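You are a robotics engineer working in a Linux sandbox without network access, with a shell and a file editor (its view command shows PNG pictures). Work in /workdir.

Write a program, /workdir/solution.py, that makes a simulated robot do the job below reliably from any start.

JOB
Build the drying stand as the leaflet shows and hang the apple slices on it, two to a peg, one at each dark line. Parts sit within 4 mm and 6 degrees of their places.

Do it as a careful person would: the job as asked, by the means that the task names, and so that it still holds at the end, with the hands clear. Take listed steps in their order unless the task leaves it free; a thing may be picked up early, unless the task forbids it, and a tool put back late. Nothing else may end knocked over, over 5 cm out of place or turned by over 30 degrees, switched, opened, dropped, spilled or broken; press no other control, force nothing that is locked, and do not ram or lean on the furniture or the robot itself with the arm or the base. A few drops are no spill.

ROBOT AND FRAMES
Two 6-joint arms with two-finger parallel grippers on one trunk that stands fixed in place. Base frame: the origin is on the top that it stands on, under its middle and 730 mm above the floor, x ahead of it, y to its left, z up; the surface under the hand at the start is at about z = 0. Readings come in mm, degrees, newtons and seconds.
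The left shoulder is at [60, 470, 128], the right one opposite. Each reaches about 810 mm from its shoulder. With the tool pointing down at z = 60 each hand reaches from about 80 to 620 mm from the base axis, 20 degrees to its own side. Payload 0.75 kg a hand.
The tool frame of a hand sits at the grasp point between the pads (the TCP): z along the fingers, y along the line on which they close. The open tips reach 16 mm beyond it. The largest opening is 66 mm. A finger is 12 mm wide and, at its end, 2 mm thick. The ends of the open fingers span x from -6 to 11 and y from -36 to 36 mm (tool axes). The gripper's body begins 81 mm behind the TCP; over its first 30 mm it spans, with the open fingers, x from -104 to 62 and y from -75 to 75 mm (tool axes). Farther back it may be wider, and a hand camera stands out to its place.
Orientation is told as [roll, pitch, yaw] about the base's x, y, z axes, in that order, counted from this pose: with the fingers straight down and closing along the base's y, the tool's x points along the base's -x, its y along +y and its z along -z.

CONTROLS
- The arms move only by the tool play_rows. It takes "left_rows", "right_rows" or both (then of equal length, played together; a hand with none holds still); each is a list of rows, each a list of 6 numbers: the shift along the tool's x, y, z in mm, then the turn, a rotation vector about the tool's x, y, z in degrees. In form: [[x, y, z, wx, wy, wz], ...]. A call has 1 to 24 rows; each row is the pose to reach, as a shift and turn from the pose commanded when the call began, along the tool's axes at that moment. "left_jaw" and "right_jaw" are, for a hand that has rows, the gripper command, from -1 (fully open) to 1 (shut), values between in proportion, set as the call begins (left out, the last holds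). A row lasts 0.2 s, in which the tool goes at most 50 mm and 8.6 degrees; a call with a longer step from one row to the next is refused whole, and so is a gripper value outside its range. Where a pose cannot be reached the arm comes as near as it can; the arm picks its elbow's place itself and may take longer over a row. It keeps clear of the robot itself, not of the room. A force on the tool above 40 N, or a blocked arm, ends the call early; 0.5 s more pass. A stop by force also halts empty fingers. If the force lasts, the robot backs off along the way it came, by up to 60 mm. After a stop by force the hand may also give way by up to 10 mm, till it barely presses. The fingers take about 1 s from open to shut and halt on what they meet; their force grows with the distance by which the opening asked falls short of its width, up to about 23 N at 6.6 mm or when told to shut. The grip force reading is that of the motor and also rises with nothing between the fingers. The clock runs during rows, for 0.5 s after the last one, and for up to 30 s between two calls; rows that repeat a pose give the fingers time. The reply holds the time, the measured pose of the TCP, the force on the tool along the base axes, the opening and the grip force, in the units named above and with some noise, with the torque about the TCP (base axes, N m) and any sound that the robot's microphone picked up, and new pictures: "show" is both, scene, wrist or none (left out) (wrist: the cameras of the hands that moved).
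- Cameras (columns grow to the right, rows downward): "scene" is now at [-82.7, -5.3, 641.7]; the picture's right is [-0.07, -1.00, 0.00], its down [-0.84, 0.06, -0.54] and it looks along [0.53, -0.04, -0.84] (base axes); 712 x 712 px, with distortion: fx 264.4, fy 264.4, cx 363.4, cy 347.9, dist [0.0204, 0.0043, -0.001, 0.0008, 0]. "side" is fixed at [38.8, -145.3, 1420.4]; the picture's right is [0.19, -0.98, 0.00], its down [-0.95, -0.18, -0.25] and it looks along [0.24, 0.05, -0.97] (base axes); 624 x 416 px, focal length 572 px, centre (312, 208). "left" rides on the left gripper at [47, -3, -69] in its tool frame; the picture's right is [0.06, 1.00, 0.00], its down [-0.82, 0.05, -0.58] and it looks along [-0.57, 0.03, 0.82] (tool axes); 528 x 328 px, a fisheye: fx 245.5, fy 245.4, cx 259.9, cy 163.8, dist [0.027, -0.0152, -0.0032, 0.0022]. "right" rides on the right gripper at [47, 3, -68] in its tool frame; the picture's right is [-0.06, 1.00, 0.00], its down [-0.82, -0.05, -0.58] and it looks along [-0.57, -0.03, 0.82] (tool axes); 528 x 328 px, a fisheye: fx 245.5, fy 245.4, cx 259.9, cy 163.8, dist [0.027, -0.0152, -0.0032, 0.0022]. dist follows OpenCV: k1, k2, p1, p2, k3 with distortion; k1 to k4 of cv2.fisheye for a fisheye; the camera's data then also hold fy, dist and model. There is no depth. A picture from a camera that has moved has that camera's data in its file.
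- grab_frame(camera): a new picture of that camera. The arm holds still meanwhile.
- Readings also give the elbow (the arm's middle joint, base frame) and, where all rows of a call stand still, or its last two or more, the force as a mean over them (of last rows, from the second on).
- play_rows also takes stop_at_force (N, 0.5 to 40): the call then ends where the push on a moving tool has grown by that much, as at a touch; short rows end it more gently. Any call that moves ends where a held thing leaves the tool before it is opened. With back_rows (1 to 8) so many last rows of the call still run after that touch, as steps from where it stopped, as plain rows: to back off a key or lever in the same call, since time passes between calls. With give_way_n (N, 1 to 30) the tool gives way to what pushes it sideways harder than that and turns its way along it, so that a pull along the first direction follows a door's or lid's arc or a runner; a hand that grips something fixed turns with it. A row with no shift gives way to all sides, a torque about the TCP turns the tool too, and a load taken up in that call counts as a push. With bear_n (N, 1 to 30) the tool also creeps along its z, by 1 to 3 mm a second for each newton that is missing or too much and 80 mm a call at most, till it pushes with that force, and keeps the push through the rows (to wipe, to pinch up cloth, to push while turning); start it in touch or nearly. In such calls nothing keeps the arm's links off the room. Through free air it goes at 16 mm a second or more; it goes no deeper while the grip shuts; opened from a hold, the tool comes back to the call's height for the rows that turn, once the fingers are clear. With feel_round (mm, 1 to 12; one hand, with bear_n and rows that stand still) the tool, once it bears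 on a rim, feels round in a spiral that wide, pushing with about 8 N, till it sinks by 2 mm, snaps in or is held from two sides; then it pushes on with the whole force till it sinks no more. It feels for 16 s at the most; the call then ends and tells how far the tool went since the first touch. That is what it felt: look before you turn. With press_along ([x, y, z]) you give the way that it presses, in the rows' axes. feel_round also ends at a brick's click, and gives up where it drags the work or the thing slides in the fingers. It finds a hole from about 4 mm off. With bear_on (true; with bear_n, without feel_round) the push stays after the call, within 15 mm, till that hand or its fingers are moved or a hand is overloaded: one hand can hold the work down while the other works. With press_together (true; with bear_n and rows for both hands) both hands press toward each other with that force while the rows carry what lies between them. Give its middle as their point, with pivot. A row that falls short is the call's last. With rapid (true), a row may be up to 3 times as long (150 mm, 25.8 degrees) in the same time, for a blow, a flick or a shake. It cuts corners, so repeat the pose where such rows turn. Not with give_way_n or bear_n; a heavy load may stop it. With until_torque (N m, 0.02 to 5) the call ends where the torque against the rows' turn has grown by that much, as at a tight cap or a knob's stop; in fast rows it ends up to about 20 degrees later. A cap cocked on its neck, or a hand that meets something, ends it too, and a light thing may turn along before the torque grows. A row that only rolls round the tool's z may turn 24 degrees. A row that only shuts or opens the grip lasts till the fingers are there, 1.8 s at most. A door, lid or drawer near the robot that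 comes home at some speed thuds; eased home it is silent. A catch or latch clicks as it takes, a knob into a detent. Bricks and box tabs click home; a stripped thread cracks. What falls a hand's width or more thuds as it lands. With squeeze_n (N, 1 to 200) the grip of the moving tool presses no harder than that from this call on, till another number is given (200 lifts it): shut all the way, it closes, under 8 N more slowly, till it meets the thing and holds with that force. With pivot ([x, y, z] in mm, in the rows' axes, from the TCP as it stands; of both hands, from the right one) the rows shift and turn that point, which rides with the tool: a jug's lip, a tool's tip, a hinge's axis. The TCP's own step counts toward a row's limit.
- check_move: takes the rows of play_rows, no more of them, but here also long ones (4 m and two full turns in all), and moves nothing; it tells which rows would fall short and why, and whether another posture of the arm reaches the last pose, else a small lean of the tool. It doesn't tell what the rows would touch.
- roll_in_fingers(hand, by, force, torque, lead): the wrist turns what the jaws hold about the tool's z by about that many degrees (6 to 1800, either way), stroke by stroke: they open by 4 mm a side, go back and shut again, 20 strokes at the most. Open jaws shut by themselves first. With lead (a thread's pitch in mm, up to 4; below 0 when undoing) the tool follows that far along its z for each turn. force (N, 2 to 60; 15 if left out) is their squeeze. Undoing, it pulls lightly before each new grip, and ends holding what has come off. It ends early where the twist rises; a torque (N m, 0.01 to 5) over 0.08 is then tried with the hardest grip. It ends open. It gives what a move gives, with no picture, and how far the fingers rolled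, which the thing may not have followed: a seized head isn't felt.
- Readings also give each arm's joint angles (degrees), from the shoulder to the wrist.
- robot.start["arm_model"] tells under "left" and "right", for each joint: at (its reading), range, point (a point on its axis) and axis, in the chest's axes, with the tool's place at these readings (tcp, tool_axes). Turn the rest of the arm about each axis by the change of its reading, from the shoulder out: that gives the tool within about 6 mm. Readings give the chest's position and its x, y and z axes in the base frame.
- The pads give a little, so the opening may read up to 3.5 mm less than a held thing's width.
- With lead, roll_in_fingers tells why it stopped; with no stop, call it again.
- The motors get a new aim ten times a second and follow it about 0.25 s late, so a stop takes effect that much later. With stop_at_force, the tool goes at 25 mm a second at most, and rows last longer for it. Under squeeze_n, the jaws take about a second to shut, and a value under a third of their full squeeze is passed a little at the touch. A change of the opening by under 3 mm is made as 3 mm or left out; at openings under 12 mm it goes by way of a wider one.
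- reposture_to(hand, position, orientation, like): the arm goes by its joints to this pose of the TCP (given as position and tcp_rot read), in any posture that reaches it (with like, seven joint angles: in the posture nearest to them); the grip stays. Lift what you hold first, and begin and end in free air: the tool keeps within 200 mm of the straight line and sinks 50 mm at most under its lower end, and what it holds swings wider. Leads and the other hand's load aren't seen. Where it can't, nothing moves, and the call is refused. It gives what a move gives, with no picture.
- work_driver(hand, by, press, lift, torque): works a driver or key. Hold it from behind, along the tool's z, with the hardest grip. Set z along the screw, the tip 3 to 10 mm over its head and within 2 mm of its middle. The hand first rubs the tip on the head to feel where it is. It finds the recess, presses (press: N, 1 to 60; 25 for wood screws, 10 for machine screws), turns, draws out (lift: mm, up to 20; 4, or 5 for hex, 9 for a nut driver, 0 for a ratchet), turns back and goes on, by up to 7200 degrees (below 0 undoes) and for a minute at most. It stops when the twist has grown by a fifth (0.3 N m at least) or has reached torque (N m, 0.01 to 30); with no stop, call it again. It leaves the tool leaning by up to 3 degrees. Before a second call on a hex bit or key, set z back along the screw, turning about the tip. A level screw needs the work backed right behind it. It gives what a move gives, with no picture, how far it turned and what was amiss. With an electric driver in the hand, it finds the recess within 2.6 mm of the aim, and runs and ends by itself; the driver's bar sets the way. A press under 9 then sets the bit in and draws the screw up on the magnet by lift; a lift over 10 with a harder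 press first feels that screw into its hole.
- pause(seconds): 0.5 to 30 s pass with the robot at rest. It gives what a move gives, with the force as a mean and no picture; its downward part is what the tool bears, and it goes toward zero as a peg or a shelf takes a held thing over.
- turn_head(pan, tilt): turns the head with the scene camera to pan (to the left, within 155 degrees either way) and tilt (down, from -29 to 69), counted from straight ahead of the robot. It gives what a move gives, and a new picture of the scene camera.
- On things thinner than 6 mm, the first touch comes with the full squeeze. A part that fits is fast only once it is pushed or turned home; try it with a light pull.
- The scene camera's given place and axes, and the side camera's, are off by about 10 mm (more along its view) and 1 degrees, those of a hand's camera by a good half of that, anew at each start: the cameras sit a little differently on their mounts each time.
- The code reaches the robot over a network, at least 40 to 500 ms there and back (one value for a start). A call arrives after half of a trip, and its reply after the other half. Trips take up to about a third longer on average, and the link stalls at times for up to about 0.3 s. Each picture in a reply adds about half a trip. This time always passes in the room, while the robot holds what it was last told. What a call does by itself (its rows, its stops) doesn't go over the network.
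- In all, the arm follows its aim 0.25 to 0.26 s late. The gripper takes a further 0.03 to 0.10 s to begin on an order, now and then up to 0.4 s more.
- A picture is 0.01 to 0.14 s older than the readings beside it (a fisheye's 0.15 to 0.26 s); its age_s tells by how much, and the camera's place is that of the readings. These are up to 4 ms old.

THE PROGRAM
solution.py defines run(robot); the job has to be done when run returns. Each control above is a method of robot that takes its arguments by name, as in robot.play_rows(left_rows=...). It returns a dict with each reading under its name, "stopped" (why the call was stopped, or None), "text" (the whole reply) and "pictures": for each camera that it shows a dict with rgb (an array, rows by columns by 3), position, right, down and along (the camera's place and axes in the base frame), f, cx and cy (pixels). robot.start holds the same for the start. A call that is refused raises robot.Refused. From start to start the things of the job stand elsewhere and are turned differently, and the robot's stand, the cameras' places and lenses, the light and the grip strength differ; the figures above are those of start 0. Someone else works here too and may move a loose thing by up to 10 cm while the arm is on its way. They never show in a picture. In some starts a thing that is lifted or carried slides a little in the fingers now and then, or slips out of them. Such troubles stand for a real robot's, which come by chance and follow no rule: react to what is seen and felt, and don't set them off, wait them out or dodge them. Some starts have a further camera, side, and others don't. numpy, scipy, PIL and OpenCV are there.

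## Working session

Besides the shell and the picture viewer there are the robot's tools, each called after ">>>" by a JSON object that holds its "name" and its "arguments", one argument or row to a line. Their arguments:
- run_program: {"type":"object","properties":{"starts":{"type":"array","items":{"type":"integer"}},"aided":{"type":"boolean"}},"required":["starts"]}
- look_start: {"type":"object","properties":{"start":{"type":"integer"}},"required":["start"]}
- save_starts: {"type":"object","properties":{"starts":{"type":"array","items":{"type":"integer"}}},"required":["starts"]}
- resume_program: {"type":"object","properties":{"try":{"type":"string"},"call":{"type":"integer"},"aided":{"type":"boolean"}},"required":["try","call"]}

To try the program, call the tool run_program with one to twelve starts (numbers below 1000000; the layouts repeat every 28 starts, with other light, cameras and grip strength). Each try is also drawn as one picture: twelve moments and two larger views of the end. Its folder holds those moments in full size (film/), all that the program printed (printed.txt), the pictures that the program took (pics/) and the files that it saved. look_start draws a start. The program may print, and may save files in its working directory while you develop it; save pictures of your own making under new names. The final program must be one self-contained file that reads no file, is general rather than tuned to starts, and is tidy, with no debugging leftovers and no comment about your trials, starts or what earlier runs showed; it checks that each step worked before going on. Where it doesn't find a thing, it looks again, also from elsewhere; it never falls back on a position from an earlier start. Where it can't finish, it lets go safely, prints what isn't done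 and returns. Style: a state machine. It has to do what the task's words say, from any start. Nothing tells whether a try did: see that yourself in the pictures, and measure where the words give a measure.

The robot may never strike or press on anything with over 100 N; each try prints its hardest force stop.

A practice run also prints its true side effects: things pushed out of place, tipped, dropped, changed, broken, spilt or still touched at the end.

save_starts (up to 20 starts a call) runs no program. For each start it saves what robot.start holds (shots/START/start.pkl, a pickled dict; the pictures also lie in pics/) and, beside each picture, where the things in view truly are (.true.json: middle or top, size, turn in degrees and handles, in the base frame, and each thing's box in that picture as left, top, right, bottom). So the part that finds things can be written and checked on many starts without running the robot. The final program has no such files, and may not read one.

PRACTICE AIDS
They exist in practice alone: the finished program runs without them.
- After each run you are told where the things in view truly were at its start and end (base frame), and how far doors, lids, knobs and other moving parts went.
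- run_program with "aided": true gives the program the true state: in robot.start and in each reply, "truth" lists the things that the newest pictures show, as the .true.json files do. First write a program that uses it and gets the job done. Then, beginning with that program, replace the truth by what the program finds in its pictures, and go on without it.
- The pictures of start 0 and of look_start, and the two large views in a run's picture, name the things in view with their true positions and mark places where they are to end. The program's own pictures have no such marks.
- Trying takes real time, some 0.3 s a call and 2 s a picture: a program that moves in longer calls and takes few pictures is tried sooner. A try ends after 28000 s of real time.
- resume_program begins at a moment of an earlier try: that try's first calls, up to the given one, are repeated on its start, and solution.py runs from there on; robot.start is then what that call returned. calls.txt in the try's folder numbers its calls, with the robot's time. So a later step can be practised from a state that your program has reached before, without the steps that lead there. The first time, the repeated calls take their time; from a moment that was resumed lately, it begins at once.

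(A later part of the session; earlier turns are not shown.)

View /workdir/v/a.png

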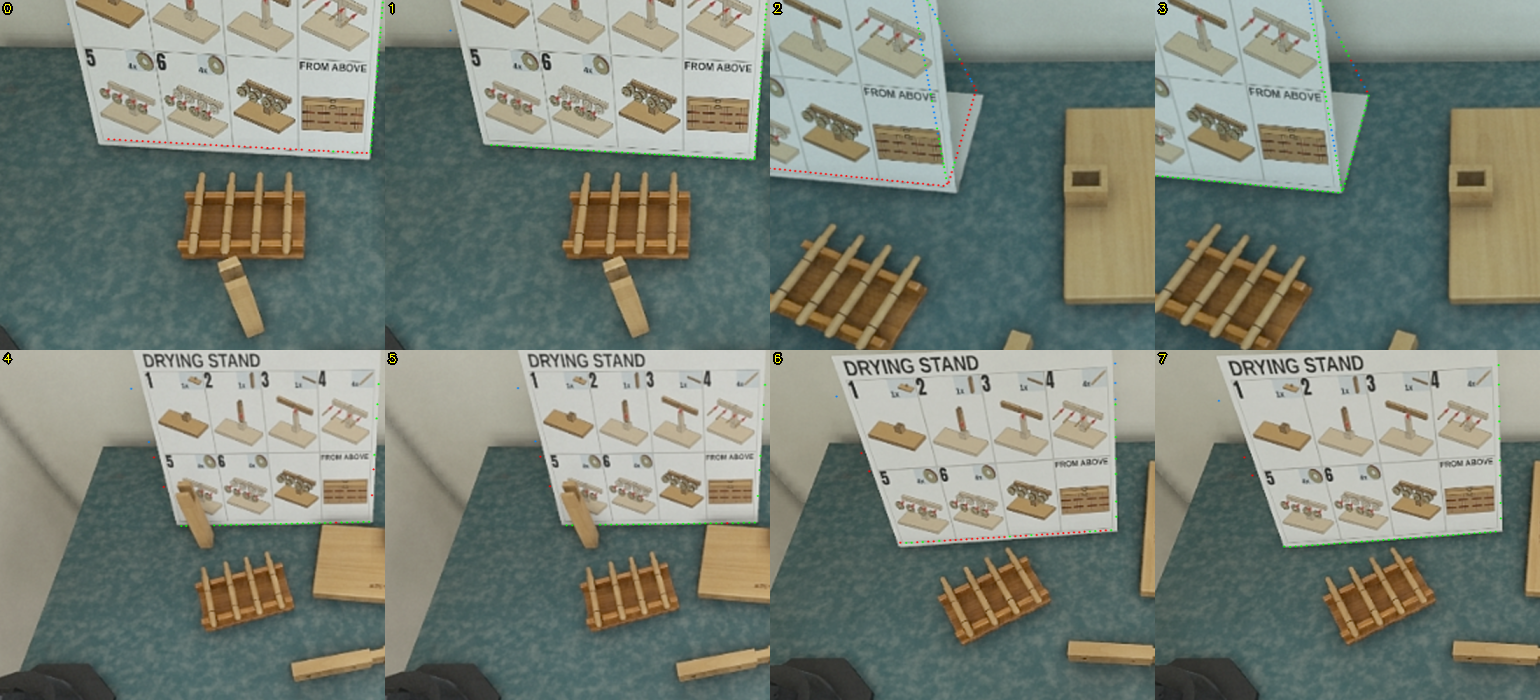

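```bash
cd /workdir; ls; wc -l src/*
```

```text
__pycache__
dev
mont.py
pics
runs
shots
solution.py
src
src_ctx10
src_ctx11
src_ctx4
src_ctx5
src_ctx6
src_ctx7
src_ctx8
src_ctx9
start0
v
      0 src/__pycache__
    165 src/a_geometry.py
    321 src/b_shapes.py
    222 src/c_vision.py
    211 src/d_world.py
    179 src/e_search.py
    104 src/f_plan.py
    168 src/g_arms.py
    243 src/h_grips.py
    709 src/i_job.py
   2322 total
```

```bash
cd /workdir; cat src/h_*.py
```

```text
from g_arms import *

# ---------------------------------------------------------------- places, grips and the choice between them

HANG = CORE_RADIUS - PEG_RADIUS
UP, FRONT = np.array([0, 0, 1.0]), np.array([0, -1.0, 0])
HALF_TURNS = turn(Z, np.array([0, np.pi]))
ROLLS = turn(Y, np.arange(0, 360, 15) * DEG)
SYMMETRIES = {"foot": HALF_TURNS[:1], "mast": HALF_TURNS, "bar": np.r_[HALF_TURNS, HALF_TURNS @ turn(X, np.pi)],
              "peg": ROLLS, "slice": np.r_[ROLLS, ROLLS @ HALF_TURNS[1]]}

# A part goes to its seat on the place named "on"; it meets that part "depth" before, coming from the side "out".
# It first stops "aside" of that line where it would hide its place from the hand's camera.
Place = collections.namedtuple("Place", "kind on seat out depth aside", defaults=[np.zeros(3)])
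PLACES = {"socket": Place("mast", "ground", shift(0, SOCKET_Y, BOARD_TOP), UP, SOCKET_TOP - BOARD_TOP),
          "fork": Place("bar", "socket", shift(z=FORK_FLOOR + 15), UP, MAST_HEIGHT - FORK_FLOOR, 30 * FRONT)}
for hole, hole_x in enumerate(HOLES, 1):
    PLACES[f"hole {hole}"] = Place("peg", "fork", shift(hole_x, -12), FRONT, TENON)
    for row, line in zip(("inner", "outer"), DARK_LINES):
        PLACES[f"{row} line of peg {hole}"] = Place("slice", f"hole {hole}", shift(0, -line, -HANG), FRONT,
                                                    PEG_LENGTH - line + SLICE_HALF)
STAND_OFF = 20
SLANTS = collections.defaultdict(lambda: (0,), slice=(0, -20, 20))


def working_order(foot):
    """The places in the leaflet's order: far pegs first, and slices in turns that keep the bar in balance."""
    first, last = np.linalg.norm(carry(foot, [(HOLES[0], 0, 0), (HOLES[-1], 0, 0)]) - SHOULDER["right"], axis=1)
    holes = (1, 2, 3, 4) if first > last else (4, 3, 2, 1)
    return (["socket", "fork"] + [f"hole {hole}" for hole in holes]
            + [f"{row} line of peg {holes[i]}" for row in ("inner", "outer") for i in (2, 0, 3, 1)])


def way_in(place, copy, slant, out):
    """A part's pose on its base while it is so far out. A slice is held clear of its peg, and may start slanted."""
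    offset = place.out * out + place.aside * (out >= place.depth + STAND_OFF) + UP * HANG * (place.kind == "slice")
    return shift(*offset) @ place.seat @ copy @ turn(X, slant * DEG * np.clip(out / place.depth, 0, 1))


# The tool's pose on a part, the part's width there, the opening to come with, and whether it leaves the joint free.
# Grips that differ only in how deep the part sits between the fingers are of one sort.
Grip = collections.namedtuple("Grip", "pose width opening cost fits sort")


def make_grip(point, side, lean, short, width, opening, cost, fits=True, way=UPRIGHT):
    """From above a part that lies this way, turned by side and leant about the closing line; short of the point."""
    pose = shift(*point) @ inverse(way) @ turn(Z, side * DEG) @ TOOL_DOWN @ turn(Y, lean * DEG) @ shift(z=-short)
    return Grip(pose, width, opening, cost, fits, (point, side, lean))


GRIPS = {
    "mast": [make_grip((0, 0, 124), 0, lean, 8, 36, 62, cost)
             for lean, cost in ((-30, 2), (-15, 0.5), (0, 0), (10, 1), (75, 3), (90, 3))]
    + [make_grip((0, 0, height), side, lean, 8, width, 62, 3, lean > 70)
       for height in (70, 95) for side, width in ((0, 36), (90, 24)) for lean in (-90, -60, 45, 60, 75, 90)],
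    "bar": [make_grip((x, 0, 2), 0, lean, 8, 24, 52, abs(lean) / 30 + (x < 0) * 2)
            for x in (30, -30) for lean in (-45, -30, -15, 0, 15, 30, 45)]
    + [make_grip((x, 0, 0), 0, lean, 8, 30, 56, 5, False, ON_SIDE) for x in (35, -35) for lean in (-30, 0, 30)],
    "peg": [make_grip((0, y, 0), side, lean, short, 11, 28, abs(lean - 40) / 25 + short / 4, y > -50)
            for y in (-21, -34, -74) for side in (-90, 90)
            for lean in (-35, -20, 0, 15, 30, 38, 45, 60) for short in (6, 12)],
    "slice": [make_grip((0, 0, 21), 0, lean, short, 8, 24, cost)
              for lean, short, cost in ((-30, 9, 2), (0, 9, 0), (30, 9, 2), (0, 13, 4))]
    + [make_grip((0, 0, 21.2), 0, lean, 14, 20, 30, 5, False, ON_SIDE) for lean in (-20, 0, 20)]}

Plan = collections.namedtuple("Plan", "cost hand grip copy slant", defaults=[None, 0])
PASSING, MISSING, PERSISTING = 8, 3, 10
LIFT = 45


def rate(space, tools, needs):
    """The cost of each row of tool poses, whose columns need these clearances; infinite where it can't be done."""
    joints = solve(space.hand, tools)
    room = leeway(joints).min(1)
    tightness = (np.maximum(25 - room, 0) / 8) ** 2 + np.maximum(9 - room, 0)
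    costs = np.where(room > 0, tightness + tools[:, 0, Z, Z] + 1, np.inf)
    for column, need in enumerate(needs):
        alive = np.isfinite(costs)
        spare = space.clearance(joints[alive, column]) - need
        costs[alive] += np.where(spare > 0, (np.maximum(4 - spare, 0) / 3) ** 2, np.inf)
    return costs


def rate_grips(world, hand, name, grips, poses):
    """The costs, by grip and row of poses, of holding a part at each pose of a row.

    The hand backs off from the first pose; the last one need only be within reach.
    """
    costs = np.full((len(grips), len(poses)), np.inf)
    for opening in {grip.opening for grip in grips}:
        chosen = [i for i, grip in enumerate(grips) if grip.opening == opening]
        tools = (poses @ np.array([grips[i].pose for i in chosen])[:, None, None]).reshape(-1, *poses.shape[1:])
        tools = np.concatenate([tools[:, :1] @ shift(z=np.array([-25, -60])), tools], 1)
        space = Space(world, hand, opening, world.family(name), other_arm=False)
        costs[chosen] = rate(space, tools, (1, 3) + (0.5,) * (poses.shape[1] - 1)).reshape(len(chosen), -1)
    return costs


def rate_takes(world, hand, name, grips):
    """The costs, by grip and symmetric copy, of lifting a part from where it is."""
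    lifts = shift(z=np.array([0, LIFT, -3]))
    return rate_grips(world, hand, name, grips, lifts @ (world.pose(name) @ SYMMETRIES[kind_of(name)])[:, None])


def blindness(camera, grip):
    """The cost of a grip on a peg for how little a camera that sits so on the tool sees of the hole."""
    shoulder, beyond = carry(inverse(grip.pose), [(0, 0, 0), (0, TENON + 14, 0)])[:, X]
    cut_off = beyond - camera[X, 3] - 3
    return 7 if beyond < shoulder else max(cut_off, 0) / 2 + 2 * max(cut_off - 14, 0)


def handicap(misses, hand, grips):
    """The costs of grips for each time that this hand has missed a place, and for doing so often with their sort."""
    return MISSING * misses[hand] + PERSISTING * np.array([max(misses[hand, grip.sort] - 2, 0) for grip in grips])


def rate_places(world, hand, name, grips, place, base, outs=None):
    """The costs, by grip, slant and symmetric copy, of bringing a part home; a hand on its side sees and aims badly."""
    tools = base @ place.seat @ SYMMETRIES[place.kind] @ np.array([grip.pose for grip in grips])[:, None]
    own = 8 * tools[..., Z, Y] ** 4 + [[0 if grip.fits else np.inf] for grip in grips]
    if place.kind == "peg":
        own += [[blindness(world.seat[hand + " camera"], grip)] for grip in grips]
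    costs = []
    for slant in SLANTS[place.kind]:
        poses = [base @ way_in(place, SYMMETRIES[place.kind], slant, out)
                 for out in (*(outs or (0, place.depth, place.depth + STAND_OFF)), -8)]
        costs.append(rate_grips(world, hand, name, grips, np.stack(poses, 1)) + abs(slant) / 8)
    return np.stack(costs, 1) + own[:, None]


def crowding(kind, giver):
    """The costs, by a taker's grip and its symmetric copy, of its nearness to a giver that holds the part so."""
    distances = []
    for grip in GRIPS[kind]:
        balls = gripper_balls(grip.opening)
        tools = inverse(giver.pose) @ SYMMETRIES[kind] @ grip.pose
        distances.append((gripper_shape(giver.opening).distance(carry(tools, balls[:, :3])) - balls[:, 3]).min(-1))
    distances = np.array(distances)
    return np.where(distances > 10, (np.maximum(35 - distances, 0) / 10) ** 2, np.inf)


@functools.lru_cache(None)
def pair_costs(kind):
    return np.array([crowding(kind, grip).min(1) for grip in GRIPS[kind]])


def rate_onward(world, name, place, base, misses, passes):
    """The costs, by hand and grip, of getting a part home with so many hand-overs at the most."""
    grips = GRIPS[place.kind]
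    own = np.array([grip.cost for grip in grips])
    costs = {hand: rate_places(world, hand, name, grips, place, base).min((1, 2)) + own + handicap(misses, hand, grips)
             for hand in HANDS}
    for _ in range(passes):
        costs = {hand: np.minimum(costs[hand], PASSING + own / 2 + (costs[OTHER[hand]] + pair_costs(place.kind)).min(1))
                 for hand in HANDS}
    return costs


def plan_picking(world, name, place, base, misses):
    """The best way to pick a part for a place, where it goes with that hand or by way of the other."""
    grips, plans = GRIPS[place.kind], []
    for hand, onward in rate_onward(world, name, place, base, misses, 2).items():
        costs = rate_takes(world, hand, name, grips) + onward[:, None]
        best, copy = np.unravel_index(costs.argmin(), costs.shape)
        plans.append(Plan(costs.min(), hand, grips[best], SYMMETRIES[place.kind][copy]))
    return min(plans, key=lambda plan: plan.cost)


def plan_putting(world, hand, name, grip, place, base, misses):
    """The best way on for a part that a hand holds: with that hand, or with another grip of the other."""
    own = rate_places(world, hand, name, [grip], place, base)[0] + handicap(misses, hand, [grip])
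    passing = PASSING + rate_onward(world, name, place, base, misses, 1)[OTHER[hand]] + crowding(place.kind, grip).min(1)
    slant, copy = np.unravel_index(own.argmin(), own.shape)
    return min(Plan(own.min(), hand, grip, SYMMETRIES[place.kind][copy], SLANTS[place.kind][slant]),
               Plan(passing.min(), OTHER[hand], GRIPS[place.kind][passing.argmin()]), key=lambda plan: plan.cost)


def plan_retaking(world, name, place, base):
    """The best way to take hold of a part that sits near its seat."""
    grips, plans = GRIPS[place.kind], []
    poses = shift(z=np.array([0, -3])) @ (world.pose(name) @ SYMMETRIES[place.kind])[:, None]
    for hand in HANDS:
        costs = (rate_grips(world, hand, name, grips, poses) + [[grip.cost] for grip in grips]
                 + rate_places(world, hand, name, grips, place, base, [0])[:, 0])
        best, copy = np.unravel_index(costs.argmin(), costs.shape)
        plans.append(Plan(costs.min(), hand, grips[best], SYMMETRIES[place.kind][copy]))
    return min(plans, key=lambda plan: plan.cost)


def plan_laying(world, hand, name, grip, homes):
    """A pose to leave a held part at: one of these, or else on a free spot of the table."""
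    kind = kind_of(name)
    spots = np.array(list(itertools.product(range(180, 560, 60), range(-480, 500, 80), (10,))), float)
    others = [other for other in world.things() if other != name]
    apart = [SHAPES[kind_of(other)].distance(carry(inverse(world.pose(other)), spots)) for other in others]
    room = np.min([inside_outline(world.outline, spots), *apart], 0)
    spots = spots[np.argsort(abs(np.linalg.norm(spots - SHOULDER[hand], axis=1) - 400) / 4 - np.minimum(room, 150))[:5]]
    ways = lying(kind, UPRIGHT) if kind == "slice" else LYING[kind]
    laid = [shift(*spot[:2]) @ turn(Z, yaw * DEG) @ way for spot in spots for yaw in range(0, 360, 45) for way in ways]
    for choices in filter(len, (homes, *(shift(z=drop) @ laid for drop in (0, 7, 15, 25, 40)))):
        poses = (np.array(choices)[:, None] @ SYMMETRIES[kind]).reshape(-1, 4, 4)
        costs = rate_grips(world, hand, name, [grip], shift(z=np.array([0, LIFT, -3])) @ poses[:, None])[0]
        if np.isfinite(costs.min()):
            return poses[costs.argmin()]
    return None


ATTITUDES = np.array([turn(Z, way * DEG) @ turn(Y, tilt * DEG) @ turn(Z, (roll - way) * DEG) @ TOOL_DOWN
                      for tilt in (0, 20, 40, 60) for way in range(0, 360, 30 if tilt else 360)
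                      for roll in range(0, 360, 30)])
SIGHT = np.array([-np.sin(20 * DEG), 0, np.cos(20 * DEG)])


def plan_view(world, hand, point, distance, side):
    """A tool pose whose camera sees a point from that far, and as nearly as may be from that side."""
    sights = ATTITUDES[:, :3, :3] @ SIGHT
    tools = frame(position=point - distance * sights) @ ATTITUDES @ shift(*-world.seat[hand + " camera"][:3, 3])
    space = Space(world, hand, world.opening[hand])
    costs = (rate(space, tools[:, None], (TRAVEL_MARGIN + 8,)) + 20 * (1 + sights @ unit(np.array(side, float)))
             + np.linalg.norm((solve(hand, tools) - world.joints[hand]) * JOINT_LEVERS, axis=1) / 300)
    for best in np.argsort(costs)[:40]:
        eye = shift(*(distance * sights[best] - point))
        depth, _ = cast([(shape, eye @ pose) for shape, pose in space.bodies], sights[best][None])
        if np.isfinite(costs[best]) and depth[0] > distance - 50:
            return tools[best]
    return None


def plan_meeting(world, giver, name, held, grip):
    """Where two hands best meet with a part: the giver's tool pose and the taker's symmetric copy of its grip."""
    taker, kind = OTHER[giver], kind_of(name)
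    holds = world.seat[name] @ SYMMETRIES[kind] @ grip.pose
    crowded = crowding(kind, held)[[other is grip for other in GRIPS[kind]]][0]
    spots = shift(*np.array(list(itertools.product((260, 340), (-60, 60), (250, 310)))).T)
    gives = (spots[:, None] @ ATTITUDES).reshape(-1, 4, 4)
    costs = rate(Space(world, giver, world.opening[giver], other_arm=False), gives[:, None], (30,))
    chosen = np.argsort(costs)[:300]
    gives, costs = gives[chosen], costs[chosen, None] + crowded
    takes = (gives[:, None] @ holds)[np.isfinite(costs)]
    costs[np.isfinite(costs)] += rate(Space(world, taker, grip.opening, [name], other_arm=False),
                                      np.stack([takes, takes @ shift(z=-60)], 1), (25, 25))
    best, copy = np.unravel_index(costs.argmin(), costs.shape)
    return (gives[best], SYMMETRIES[kind][copy]) if np.isfinite(costs[best, copy]) else None
```

```bash
cd /workdir; sed -n 1,360p src/i_job.py
```

```text
from h_grips import *

# ---------------------------------------------------------------- the job

PARKED = {hand: shift(290, SHOULDER[hand][Y], 320) @ TOOL_DOWN for hand in HANDS}
GAZES = [dict(pan=pan, tilt=tilt) for pan, tilt in ((0, 63), (-18, 57), (18, 57), (0, 50))]
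SQUEEZE = {"mast": 200, "bar": 200, "peg": 200, "slice": 5}
FOUND_YAWS = {"foot": (0, 180), "rack": (0, 90), "rest": (0, 180), "bar": (0,), "mast": range(0, 180, 30)}
STORED = {"rest": {f"peg{i}": shift(x, 55.4, 27.4) for i, x in enumerate(REST_SLOTS)},
          "rack": {f"slice{i}": shift(x, y, 37.9) for i, (x, y) in enumerate(RACK_SLOTS)}}
STORED_PLAY = {"rest": spread((1.5, 3, 0.3), (0.2, 0.01, 1.2)), "rack": spread((1, 1, 0.3), (2, 0.01, 1))}
SEATED_PLAY = {"mast": spread((0.3, 0.3, 1), (0.7, 0.7, 0.8)), "bar": spread((0.4, 0.3, 0.5), (0.8, 1, 1)),
               "peg": spread((0.2, 1, 0.2), (1.3, 0.01, 1.3)), "slice": spread((0.7, 2, 0.4), (2, 0.01, 2))}
TIPS = {"mast": (0, 0, 0), "bar": (0, 0, -15), "peg": (0, TENON, 0), "slice": (0, 0, 0)}
GRIP_PLAY = spread((1.5, 0.4, 1.5), (1.5, 3, 1.5))
SURE, CERTAIN = 0.75, 0.85
# The support that the two ends of its peel give to a held slice, whose other edges are faint in the shade.
PEEL_CREDIT = 0.33
HOME = 1.2
STROKES = {"mast": 13, "bar": 13, "peg": 8, "slice": 11}
# A part that is in by CAUGHT may be stuck. One that is well in will stay or sink home, and is never pulled at.
CAUGHT, WELL_IN = 3, {"mast": 13, "bar": 13, "peg": 9, "slice": np.inf}
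# How far toward the hand's camera a part is aimed at each try, as that camera judges range least well.
AIM_OFFSETS = (0.5, 1.6, -0.4, 2.8, -1.6, 0.8, 4, -2.8)
PLACED = (4, 6)
WELL_PLACED = collections.defaultdict(lambda: (3, 5), peg=(2.2, 5))

State = enum.Enum("State", "PREPARE SURVEY TOUR CHOOSE PICK DECIDE HAND_OVER BRING LINE_UP THREAD PUSH WITHDRAW "
                           "RELEASE CHECK ADJUST SEEK PUT_DOWN INSPECT RECOVER GIVE_UP FINISH DONE")
MOST_VISITS = collections.defaultdict(lambda: 60, {State.RECOVER: 10, State.WITHDRAW: 16, State.HAND_OVER: 8,
                                                   State.GIVE_UP: 3, State.FINISH: 2})
WAYS_OUT = {State.GIVE_UP: State.FINISH, State.FINISH: State.DONE}
MOST_ADJUSTMENTS = 3


def lying_doubt(seat, shifts, degrees):
    """The covariance, in its own frame, of a thing that lies flat and may be shifted and turned so much."""
    into = adjoint(frame(seat[:3, :3].T))
    return into @ spread((shifts, shifts, 0.1), (0.05, 0.05, degrees)) @ into.T


def around(point, doubt):
    """A covariance that is told about a thing's point, in the thing's own frame."""
    return adjoint(shift(*point)) @ doubt @ adjoint(shift(*point)).T


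def remoteness(pose):
    return np.linalg.norm(pose[:3, 3] - SHOULDER["right"])


class Job:
    """The state machine; each state is the method of its name and returns the next state."""

    def __init__(self, robot):
        self.world = World()
        self.body = Body(robot, self.world)
        self.state, self.failed, self.visits = State.PREPARE, None, collections.Counter()
        self.order, self.filled = list(PLACES), {"ground": "foot"}
        self.misses = collections.defaultdict(collections.Counter)
        self.unchecked, self.lost, self.inspected = [], [], False
        self.goal = self.part = self.origin = self.plan = self.picture = None
        self.hand, self.grip, self.offset = None, None, np.zeros(3)
        self.engaged, self.seen_in, self.stalls = False, 0, 0

    def step(self):
        """Runs the current state. Trouble leads to recovery, and too many tries at one place to giving up."""
        self.visits[self.goal, self.state] += 1
        if self.visits[self.goal, self.state] > MOST_VISITS[self.state]:
            self.state = WAYS_OUT.get(self.state, State.GIVE_UP)
            return
        try:
            self.state = getattr(self, self.state.name.lower())()
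        except (Trouble, self.body.robot.Refused, ValueError, LookupError, cv2.error) as trouble:
            print(f"Trouble in {self.state.name}: {trouble}")
            self.failed = self.state
            self.state = self.state if self.state in WAYS_OUT else State.RECOVER

    def undone(self):
        return [goal for goal in self.order
                if goal not in self.filled or goal in self.unchecked or self.misplaced(goal, PLACED)]

    # ------------------------------------------------------------ seeing

    @property
    def place(self):
        return PLACES[self.goal]

    @property
    def base(self):
        return self.filled[self.place.on]

    def root(self, name):
        return name if self.world.parent[name] in (None, *HANDS) else self.root(self.world.parent[name])

    def unsettle(self, name, share=1):
        """Allows for a thing's having moved: within its play, or a little in the fingers or on the table."""
        world = self.world
        if world.parent[name] in HANDS:
            into = adjoint(inverse(world.seat[name]))
            doubt = into @ GRIP_PLAY @ into.T
        elif world.parent[name] is None:
            doubt = lying_doubt(world.seat[name], 2, 0.7 + 100 / SHAPES[kind_of(name)].size)
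        else:
            doubt = SEATED_PLAY[kind_of(name)]
        world.loosen(name, doubt * share ** 2)

    def shake(self, name, share=1):
        for member in self.world.family(self.root(name)):
            self.unsettle(member, share)

    def look(self, hand, *names):
        """The supports for these things, and for all that is joined to them, in a new picture of the hand's camera."""
        self.picture = self.body.picture(hand + " camera")
        return {member: share for name in names for member, share in self.fit(hand + " camera", name).items()}

    def fit(self, camera, name):
        """Matches a thing where it should be and then, till it shows well, allows for more and more play."""
        world, slide = self.world, None
        edge_on = kind_of(name) == "slice" and world.parent[name] in HANDS
        if edge_on:
            slide = slice_slide(self.picture, inverse(world.pose(camera)) @ world.pose(name))
        if slide is not None:
            world.seat[name] = world.seat[name] @ shift(*slide)
            self.unsettle(name, slide.any())
        start, best = world.state(), (-1, None, {})
        for share in (0, 1) if edge_on else (0, 1, 3):
            world.restore(start)
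            self.shake(name, share)
            found = world.match(camera, self.picture, world.family(self.root(name)))
            if slide is not None:
                found[name] = found.get(name, 0) + PEEL_CREDIT
            merit = self.evidence(name, found, name != self.part) - 0.06 * share
            best = max(best, (merit, world.state(), found), key=lambda entry: entry[0])
            if best[0] >= SURE:
                break
        world.restore(best[1])
        return best[2]

    def expect(self, hand, *names):
        """Raises trouble unless each thing shows where it should; for one out of view, what it stands on must."""
        support = self.look(hand, *names)
        for name in names:
            if self.evidence(name, support, name != self.part) < IN_PLACE:
                raise Trouble(f"the {name} is not where it should be")

    def evidence(self, name, support, indirect=True):
        """The support for a thing; if it is out of view and that will do, for the nearest thing that bears it."""
        if name in support or not indirect:
            return support.get(name, 0)
        return self.evidence(self.world.parent[name], support) if self.world.parent[name] else SURE

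    def find_socket(self, camera, picture):
        """Matches the bare foot, turned round if that fits clearly better: only its socket tells the two ways apart."""
        world = self.world
        support = world.match(camera, picture, ["foot"]).get("foot", 0)
        for _ in range(2):
            kept, needed = world.state(), max(support + 0.08, SURE)
            world.turn_round("foot")
            support = world.match(camera, picture, ["foot"]).get("foot", 0)
            if support < needed:
                world.restore(kept)
                break

    def views(self, point, distance, sides):
        """Brings a free hand's camera to look at a point from each side in turn, and yields that hand."""
        for side in sides:
            for hand in sorted({*HANDS} - {self.hand}, key=lambda hand: np.linalg.norm(point - SHOULDER[hand])):
                if self.world.opening[hand] < OPEN - 6:
                    self.body.grip(hand, OPEN)
                tool = plan_view(self.world, hand, point, distance, side)
                if tool is not None:
                    self.park(OTHER[hand])
                    self.body.travel(hand, tool)
                    yield hand
                    break

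    def misplaced(self, goal, limits=None):
        limits = limits or WELL_PLACED[PLACES[goal].kind]
        distance, angle = gap(PLACES[goal].seat, self.world.seat[self.filled[goal]])
        return distance > limits[0] or angle > limits[1]

    def locate(self, hand):
        """The support for the part on its base: at its seat or, if that fits clearly better, along the way in."""
        world, place = self.world, self.place
        support = self.look(hand, self.part).get(self.part, 0)
        if support < CERTAIN and not world.children(self.part):
            start = world.state()
            outs = (4, 8, 12, 17) if place.kind != "slice" else (-8, -4, 4, 8) if support >= IN_PLACE else range(-34, 35, 5)
            seats = [shift(*place.out * out) @ place.seat for out in outs]
            other = world.choose(hand + " camera", self.picture, self.part, self.base, seats, SEATED_PLAY[place.kind])
            if other.get(self.part, 0) > min(CERTAIN, max(support + 0.25, IN_PLACE)) and other[self.part] > support + 0.1:
                return other[self.part]
            world.restore(start)
        return support

    def lose(self, name):
        """Notes that a part, and all that it bore, has to be sought."""
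        world = self.world
        for member in world.family(name):
            if world.parent[member] not in STORED:
                world.put(member, None, world.pose(member), spread(1, 1))
            self.filled = {goal: part for goal, part in self.filled.items() if part != member}
            self.lost += [member] * (member not in self.lost)
        self.unchecked = [goal for goal in self.unchecked if goal in self.filled]

    # ------------------------------------------------------------ moving

    def park(self, hand):
        if gap(self.world.pose(hand), PARKED[hand])[0] > 40:
            self.body.travel(hand, PARKED[hand])

    def take(self):
        """Comes up to the part, looking on the way, and shuts the fingers on it. Tells what it sat on, and how."""
        world, body, name, hand, grip = self.world, self.body, self.part, self.plan.hand, self.plan.grip
        hold = self.plan.copy @ grip.pose
        body.grip(hand, grip.opening)
        body.travel(hand, world.pose(name) @ hold @ shift(z=-60))
        self.expect(hand, name)
        body.slide(hand, world.pose(name) @ hold @ shift(z=-25))
        self.expect(hand, name)
        body.slide(hand, world.pose(name) @ hold @ shift(z=-8))
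        body.settle(hand, world.pose(name) @ hold, within=(1.5, 1, 1.5))
        body.relax(hand)
        if not self.holds(hand, grip):
            raise Trouble(f"the fingers missed the {name}")
        self.shake(name, 0.5)
        origin = world.parent[name], world.seat[name]
        world.put(name, hand, inverse(grip.pose), np.zeros((6, 6)))
        self.unsettle(name)
        self.hand, self.grip, self.offset, self.inspected = hand, grip, np.zeros(3), False
        return origin

    def holds(self, hand, grip):
        """Shuts the fingers and tells whether they stop at the part's width."""
        for _ in range(2):
            self.body.grip(hand, 0, SQUEEZE[kind_of(self.part)])
        return -4 < self.world.opening[hand] - grip.width < 3

    def let_go(self, parent, seat, doubt):
        """Opens the fingers, takes it that the part now sits so, and backs off."""
        hand = self.hand
        self.body.relax(hand)
        self.body.grip(hand, self.grip.opening)
        self.world.put(self.part, parent, seat, doubt)
        self.hand, self.engaged = None, False
        self.body.slide(hand, self.world.pose(hand) @ shift(z=-60))

    def way_on(self):
        """The best plan for the held part, as it now sits in the fingers."""
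        world, misses = self.world, self.misses[self.goal]
        self.grip = self.grip._replace(pose=inverse(world.seat[self.part]))
        return plan_putting(world, self.hand, self.part, self.grip, self.place, world.pose(self.base), misses)

    def aim(self, out):
        """The tool pose that holds the part so far out from its seat."""
        return (self.world.pose(self.base) @ shift(*self.offset) @ way_in(self.place, self.plan.copy, self.plan.slant, out)
                @ inverse(self.world.seat[self.part]))

    def from_seat(self, name):
        """Where something is from the place's seat: how far out along the way in, and its offset across that."""
        offset = (inverse(self.world.pose(self.base)) @ self.world.pose(name) - self.place.seat)[:3, 3]
        return offset @ self.place.out, offset - self.place.out * (offset @ self.place.out)

    def tip(self):
        """The end of the held part that meets the place first, in the tool's frame and with the place's axes."""
        return self.world.seat[self.part] @ inverse(self.plan.copy) @ shift(*TIPS[self.place.kind])

    def creep(self, out):
        """Brings the part on to so far out, and tells by how much its tip is then off the way in."""
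        along, tool, tip = abs(self.place.out), self.aim(out), self.tip()
        self.body.creep(self.hand, tool, tip, np.r_[0.15 + 0.85 * along, (0.7 + along) * DEG])
        return np.linalg.norm((inverse(tool @ tip) @ self.world.pose(self.hand) @ tip)[:3, 3] * (1 - along))

    def note_miss(self):
        self.misses[self.goal].update([self.hand, (self.hand, self.grip.sort)])

    def engage(self, out):
        """Notes that the part meets its place, so far out, and returns the state that brings it home."""
        self.engaged, self.seen_in, self.stalls, self.failed = True, self.place.depth - out, 0, None
        return State.THREAD if self.place.kind == "slice" else State.PUSH

    def gauge(self):
        """Looks how far out the part still is after it has touched its place; once in, it keeps to the line it found."""
        self.shake(self.base)
        self.unsettle(self.part, 0.3)
        self.expect(self.hand, self.base, self.part)
        out, across = self.from_seat(self.part)
        self.seen_in = self.place.depth - out
        if self.place.kind == "peg" and self.seen_in > 4:
            self.offset = np.clip(across, -2.5, 2.5)
        return out

    def wiggle(self, tool):
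        """Circles the pushed part about the way in, and twists a peg as far as the arm may, to free it from the rim."""
        world, seat = self.world, self.world.seat[self.part] @ inverse(self.plan.copy)
        across, postures = np.cross(self.place.out, (1, 0, 0)), []
        for phase in np.linspace(0, 4 * np.pi, 25):
            size = min(phase, 4 * np.pi - phase, 2) / 2
            sway = shift(*1.5 * size * (np.cos(phase) * across + (np.sin(phase), 0, 0)))
            for degrees in (10, 6, 3, 0) if self.place.kind == "peg" else (0,):
                joints = world.joints_for(self.hand, tool @ seat @ sway @ turn(Y, degrees * DEG * np.sin(phase / 2))
                                          @ inverse(seat))
                if leeway(joints) > 3:
                    break
            postures.append(joints)
        self.body.follow(self.hand, postures, 12 if self.place.kind == "peg" else 2, False)

    # ------------------------------------------------------------ states: getting to know the table

    def prepare(self):
        """Learns where each hand's camera sits from the fingers in its picture, and clears the head's view."""
        world, body, start = self.world, self.body, self.body.robot.start
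        world.put("scene", "head", np.eye(4), HEAD_MOUNT)
        for hand in HANDS:
            picture = Picture(start["pictures"][hand])
            world.put(hand + " camera", hand, inverse(read_tool(start, hand)) @ picture.pose, CAMERA_MOUNT)
            world.match(hand + " camera", picture, [hand])
        for hand in HANDS:
            body.anchor(hand, solve(hand, shift(*world.pose(hand)[:2, 3], PARKED[hand][Z, 3]) @ TOOL_DOWN))
            body.slide(hand, PARKED[hand], 40)
        body.robot.turn_head(**GAZES[0])
        return State.SURVEY

    def survey(self):
        """Finds, from the head, all that is not known yet or has been moved."""
        world, picture = self.world, self.body.picture("scene")
        astray = [name for name in FOUND_YAWS if name not in world.seat or world.parent[name] is None
                  and world.match("scene", picture, world.family(name)).get(name, 1) < IN_PLACE]
        for name in {"mast", "bar"} & {*astray} & {*world.seat}:
            astray.remove(name)
            self.lose(name)
        search = Search(picture, world.pose("scene"))
        outline = search.table_outline()
        search.keep_to(outline)
        if "leaflet" not in world.seat:
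            leaflet = search.leaflet()
            if leaflet is None:
                raise Trouble("the leaflet is nowhere to be seen")
            world.lay_table(outline)
            world.put("leaflet", None, leaflet, spread(1, 1))
        search.blank(world, [name for name in world.things() if self.root(name) not in astray + self.lost])
        for name in astray:
            old = world.seat.get(name)
            found = find([search], name, LYING[name][:1])
            if not found:
                raise Trouble(f"the {name} is nowhere to be seen")
            seats = [found[0] @ turn(Z, yaw * DEG) for yaw in FOUND_YAWS[name]]
            if old is not None:
                seats = [min(seats + [seat @ HALF_TURNS[1] for seat in seats], key=lambda seat: gap(old, seat)[1])]
            for child, seat in STORED.get(name, {}).items() if old is None else ():
                world.put(child, name, seat, STORED_PLAY[name])
            world.choose("scene", picture, name, None, seats, lying_doubt(found[0], 20, 12 if name == "mast" else 3))
            search.eye = world.pose("scene")
            search.blank(world, world.family(name))
        if not world.children("foot"):
            self.find_socket("scene", picture)
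        return State.CHOOSE if self.goal else State.TOUR

    def tour(self):
        """Looks at the things from close by, which also teaches the arms' errors."""
```

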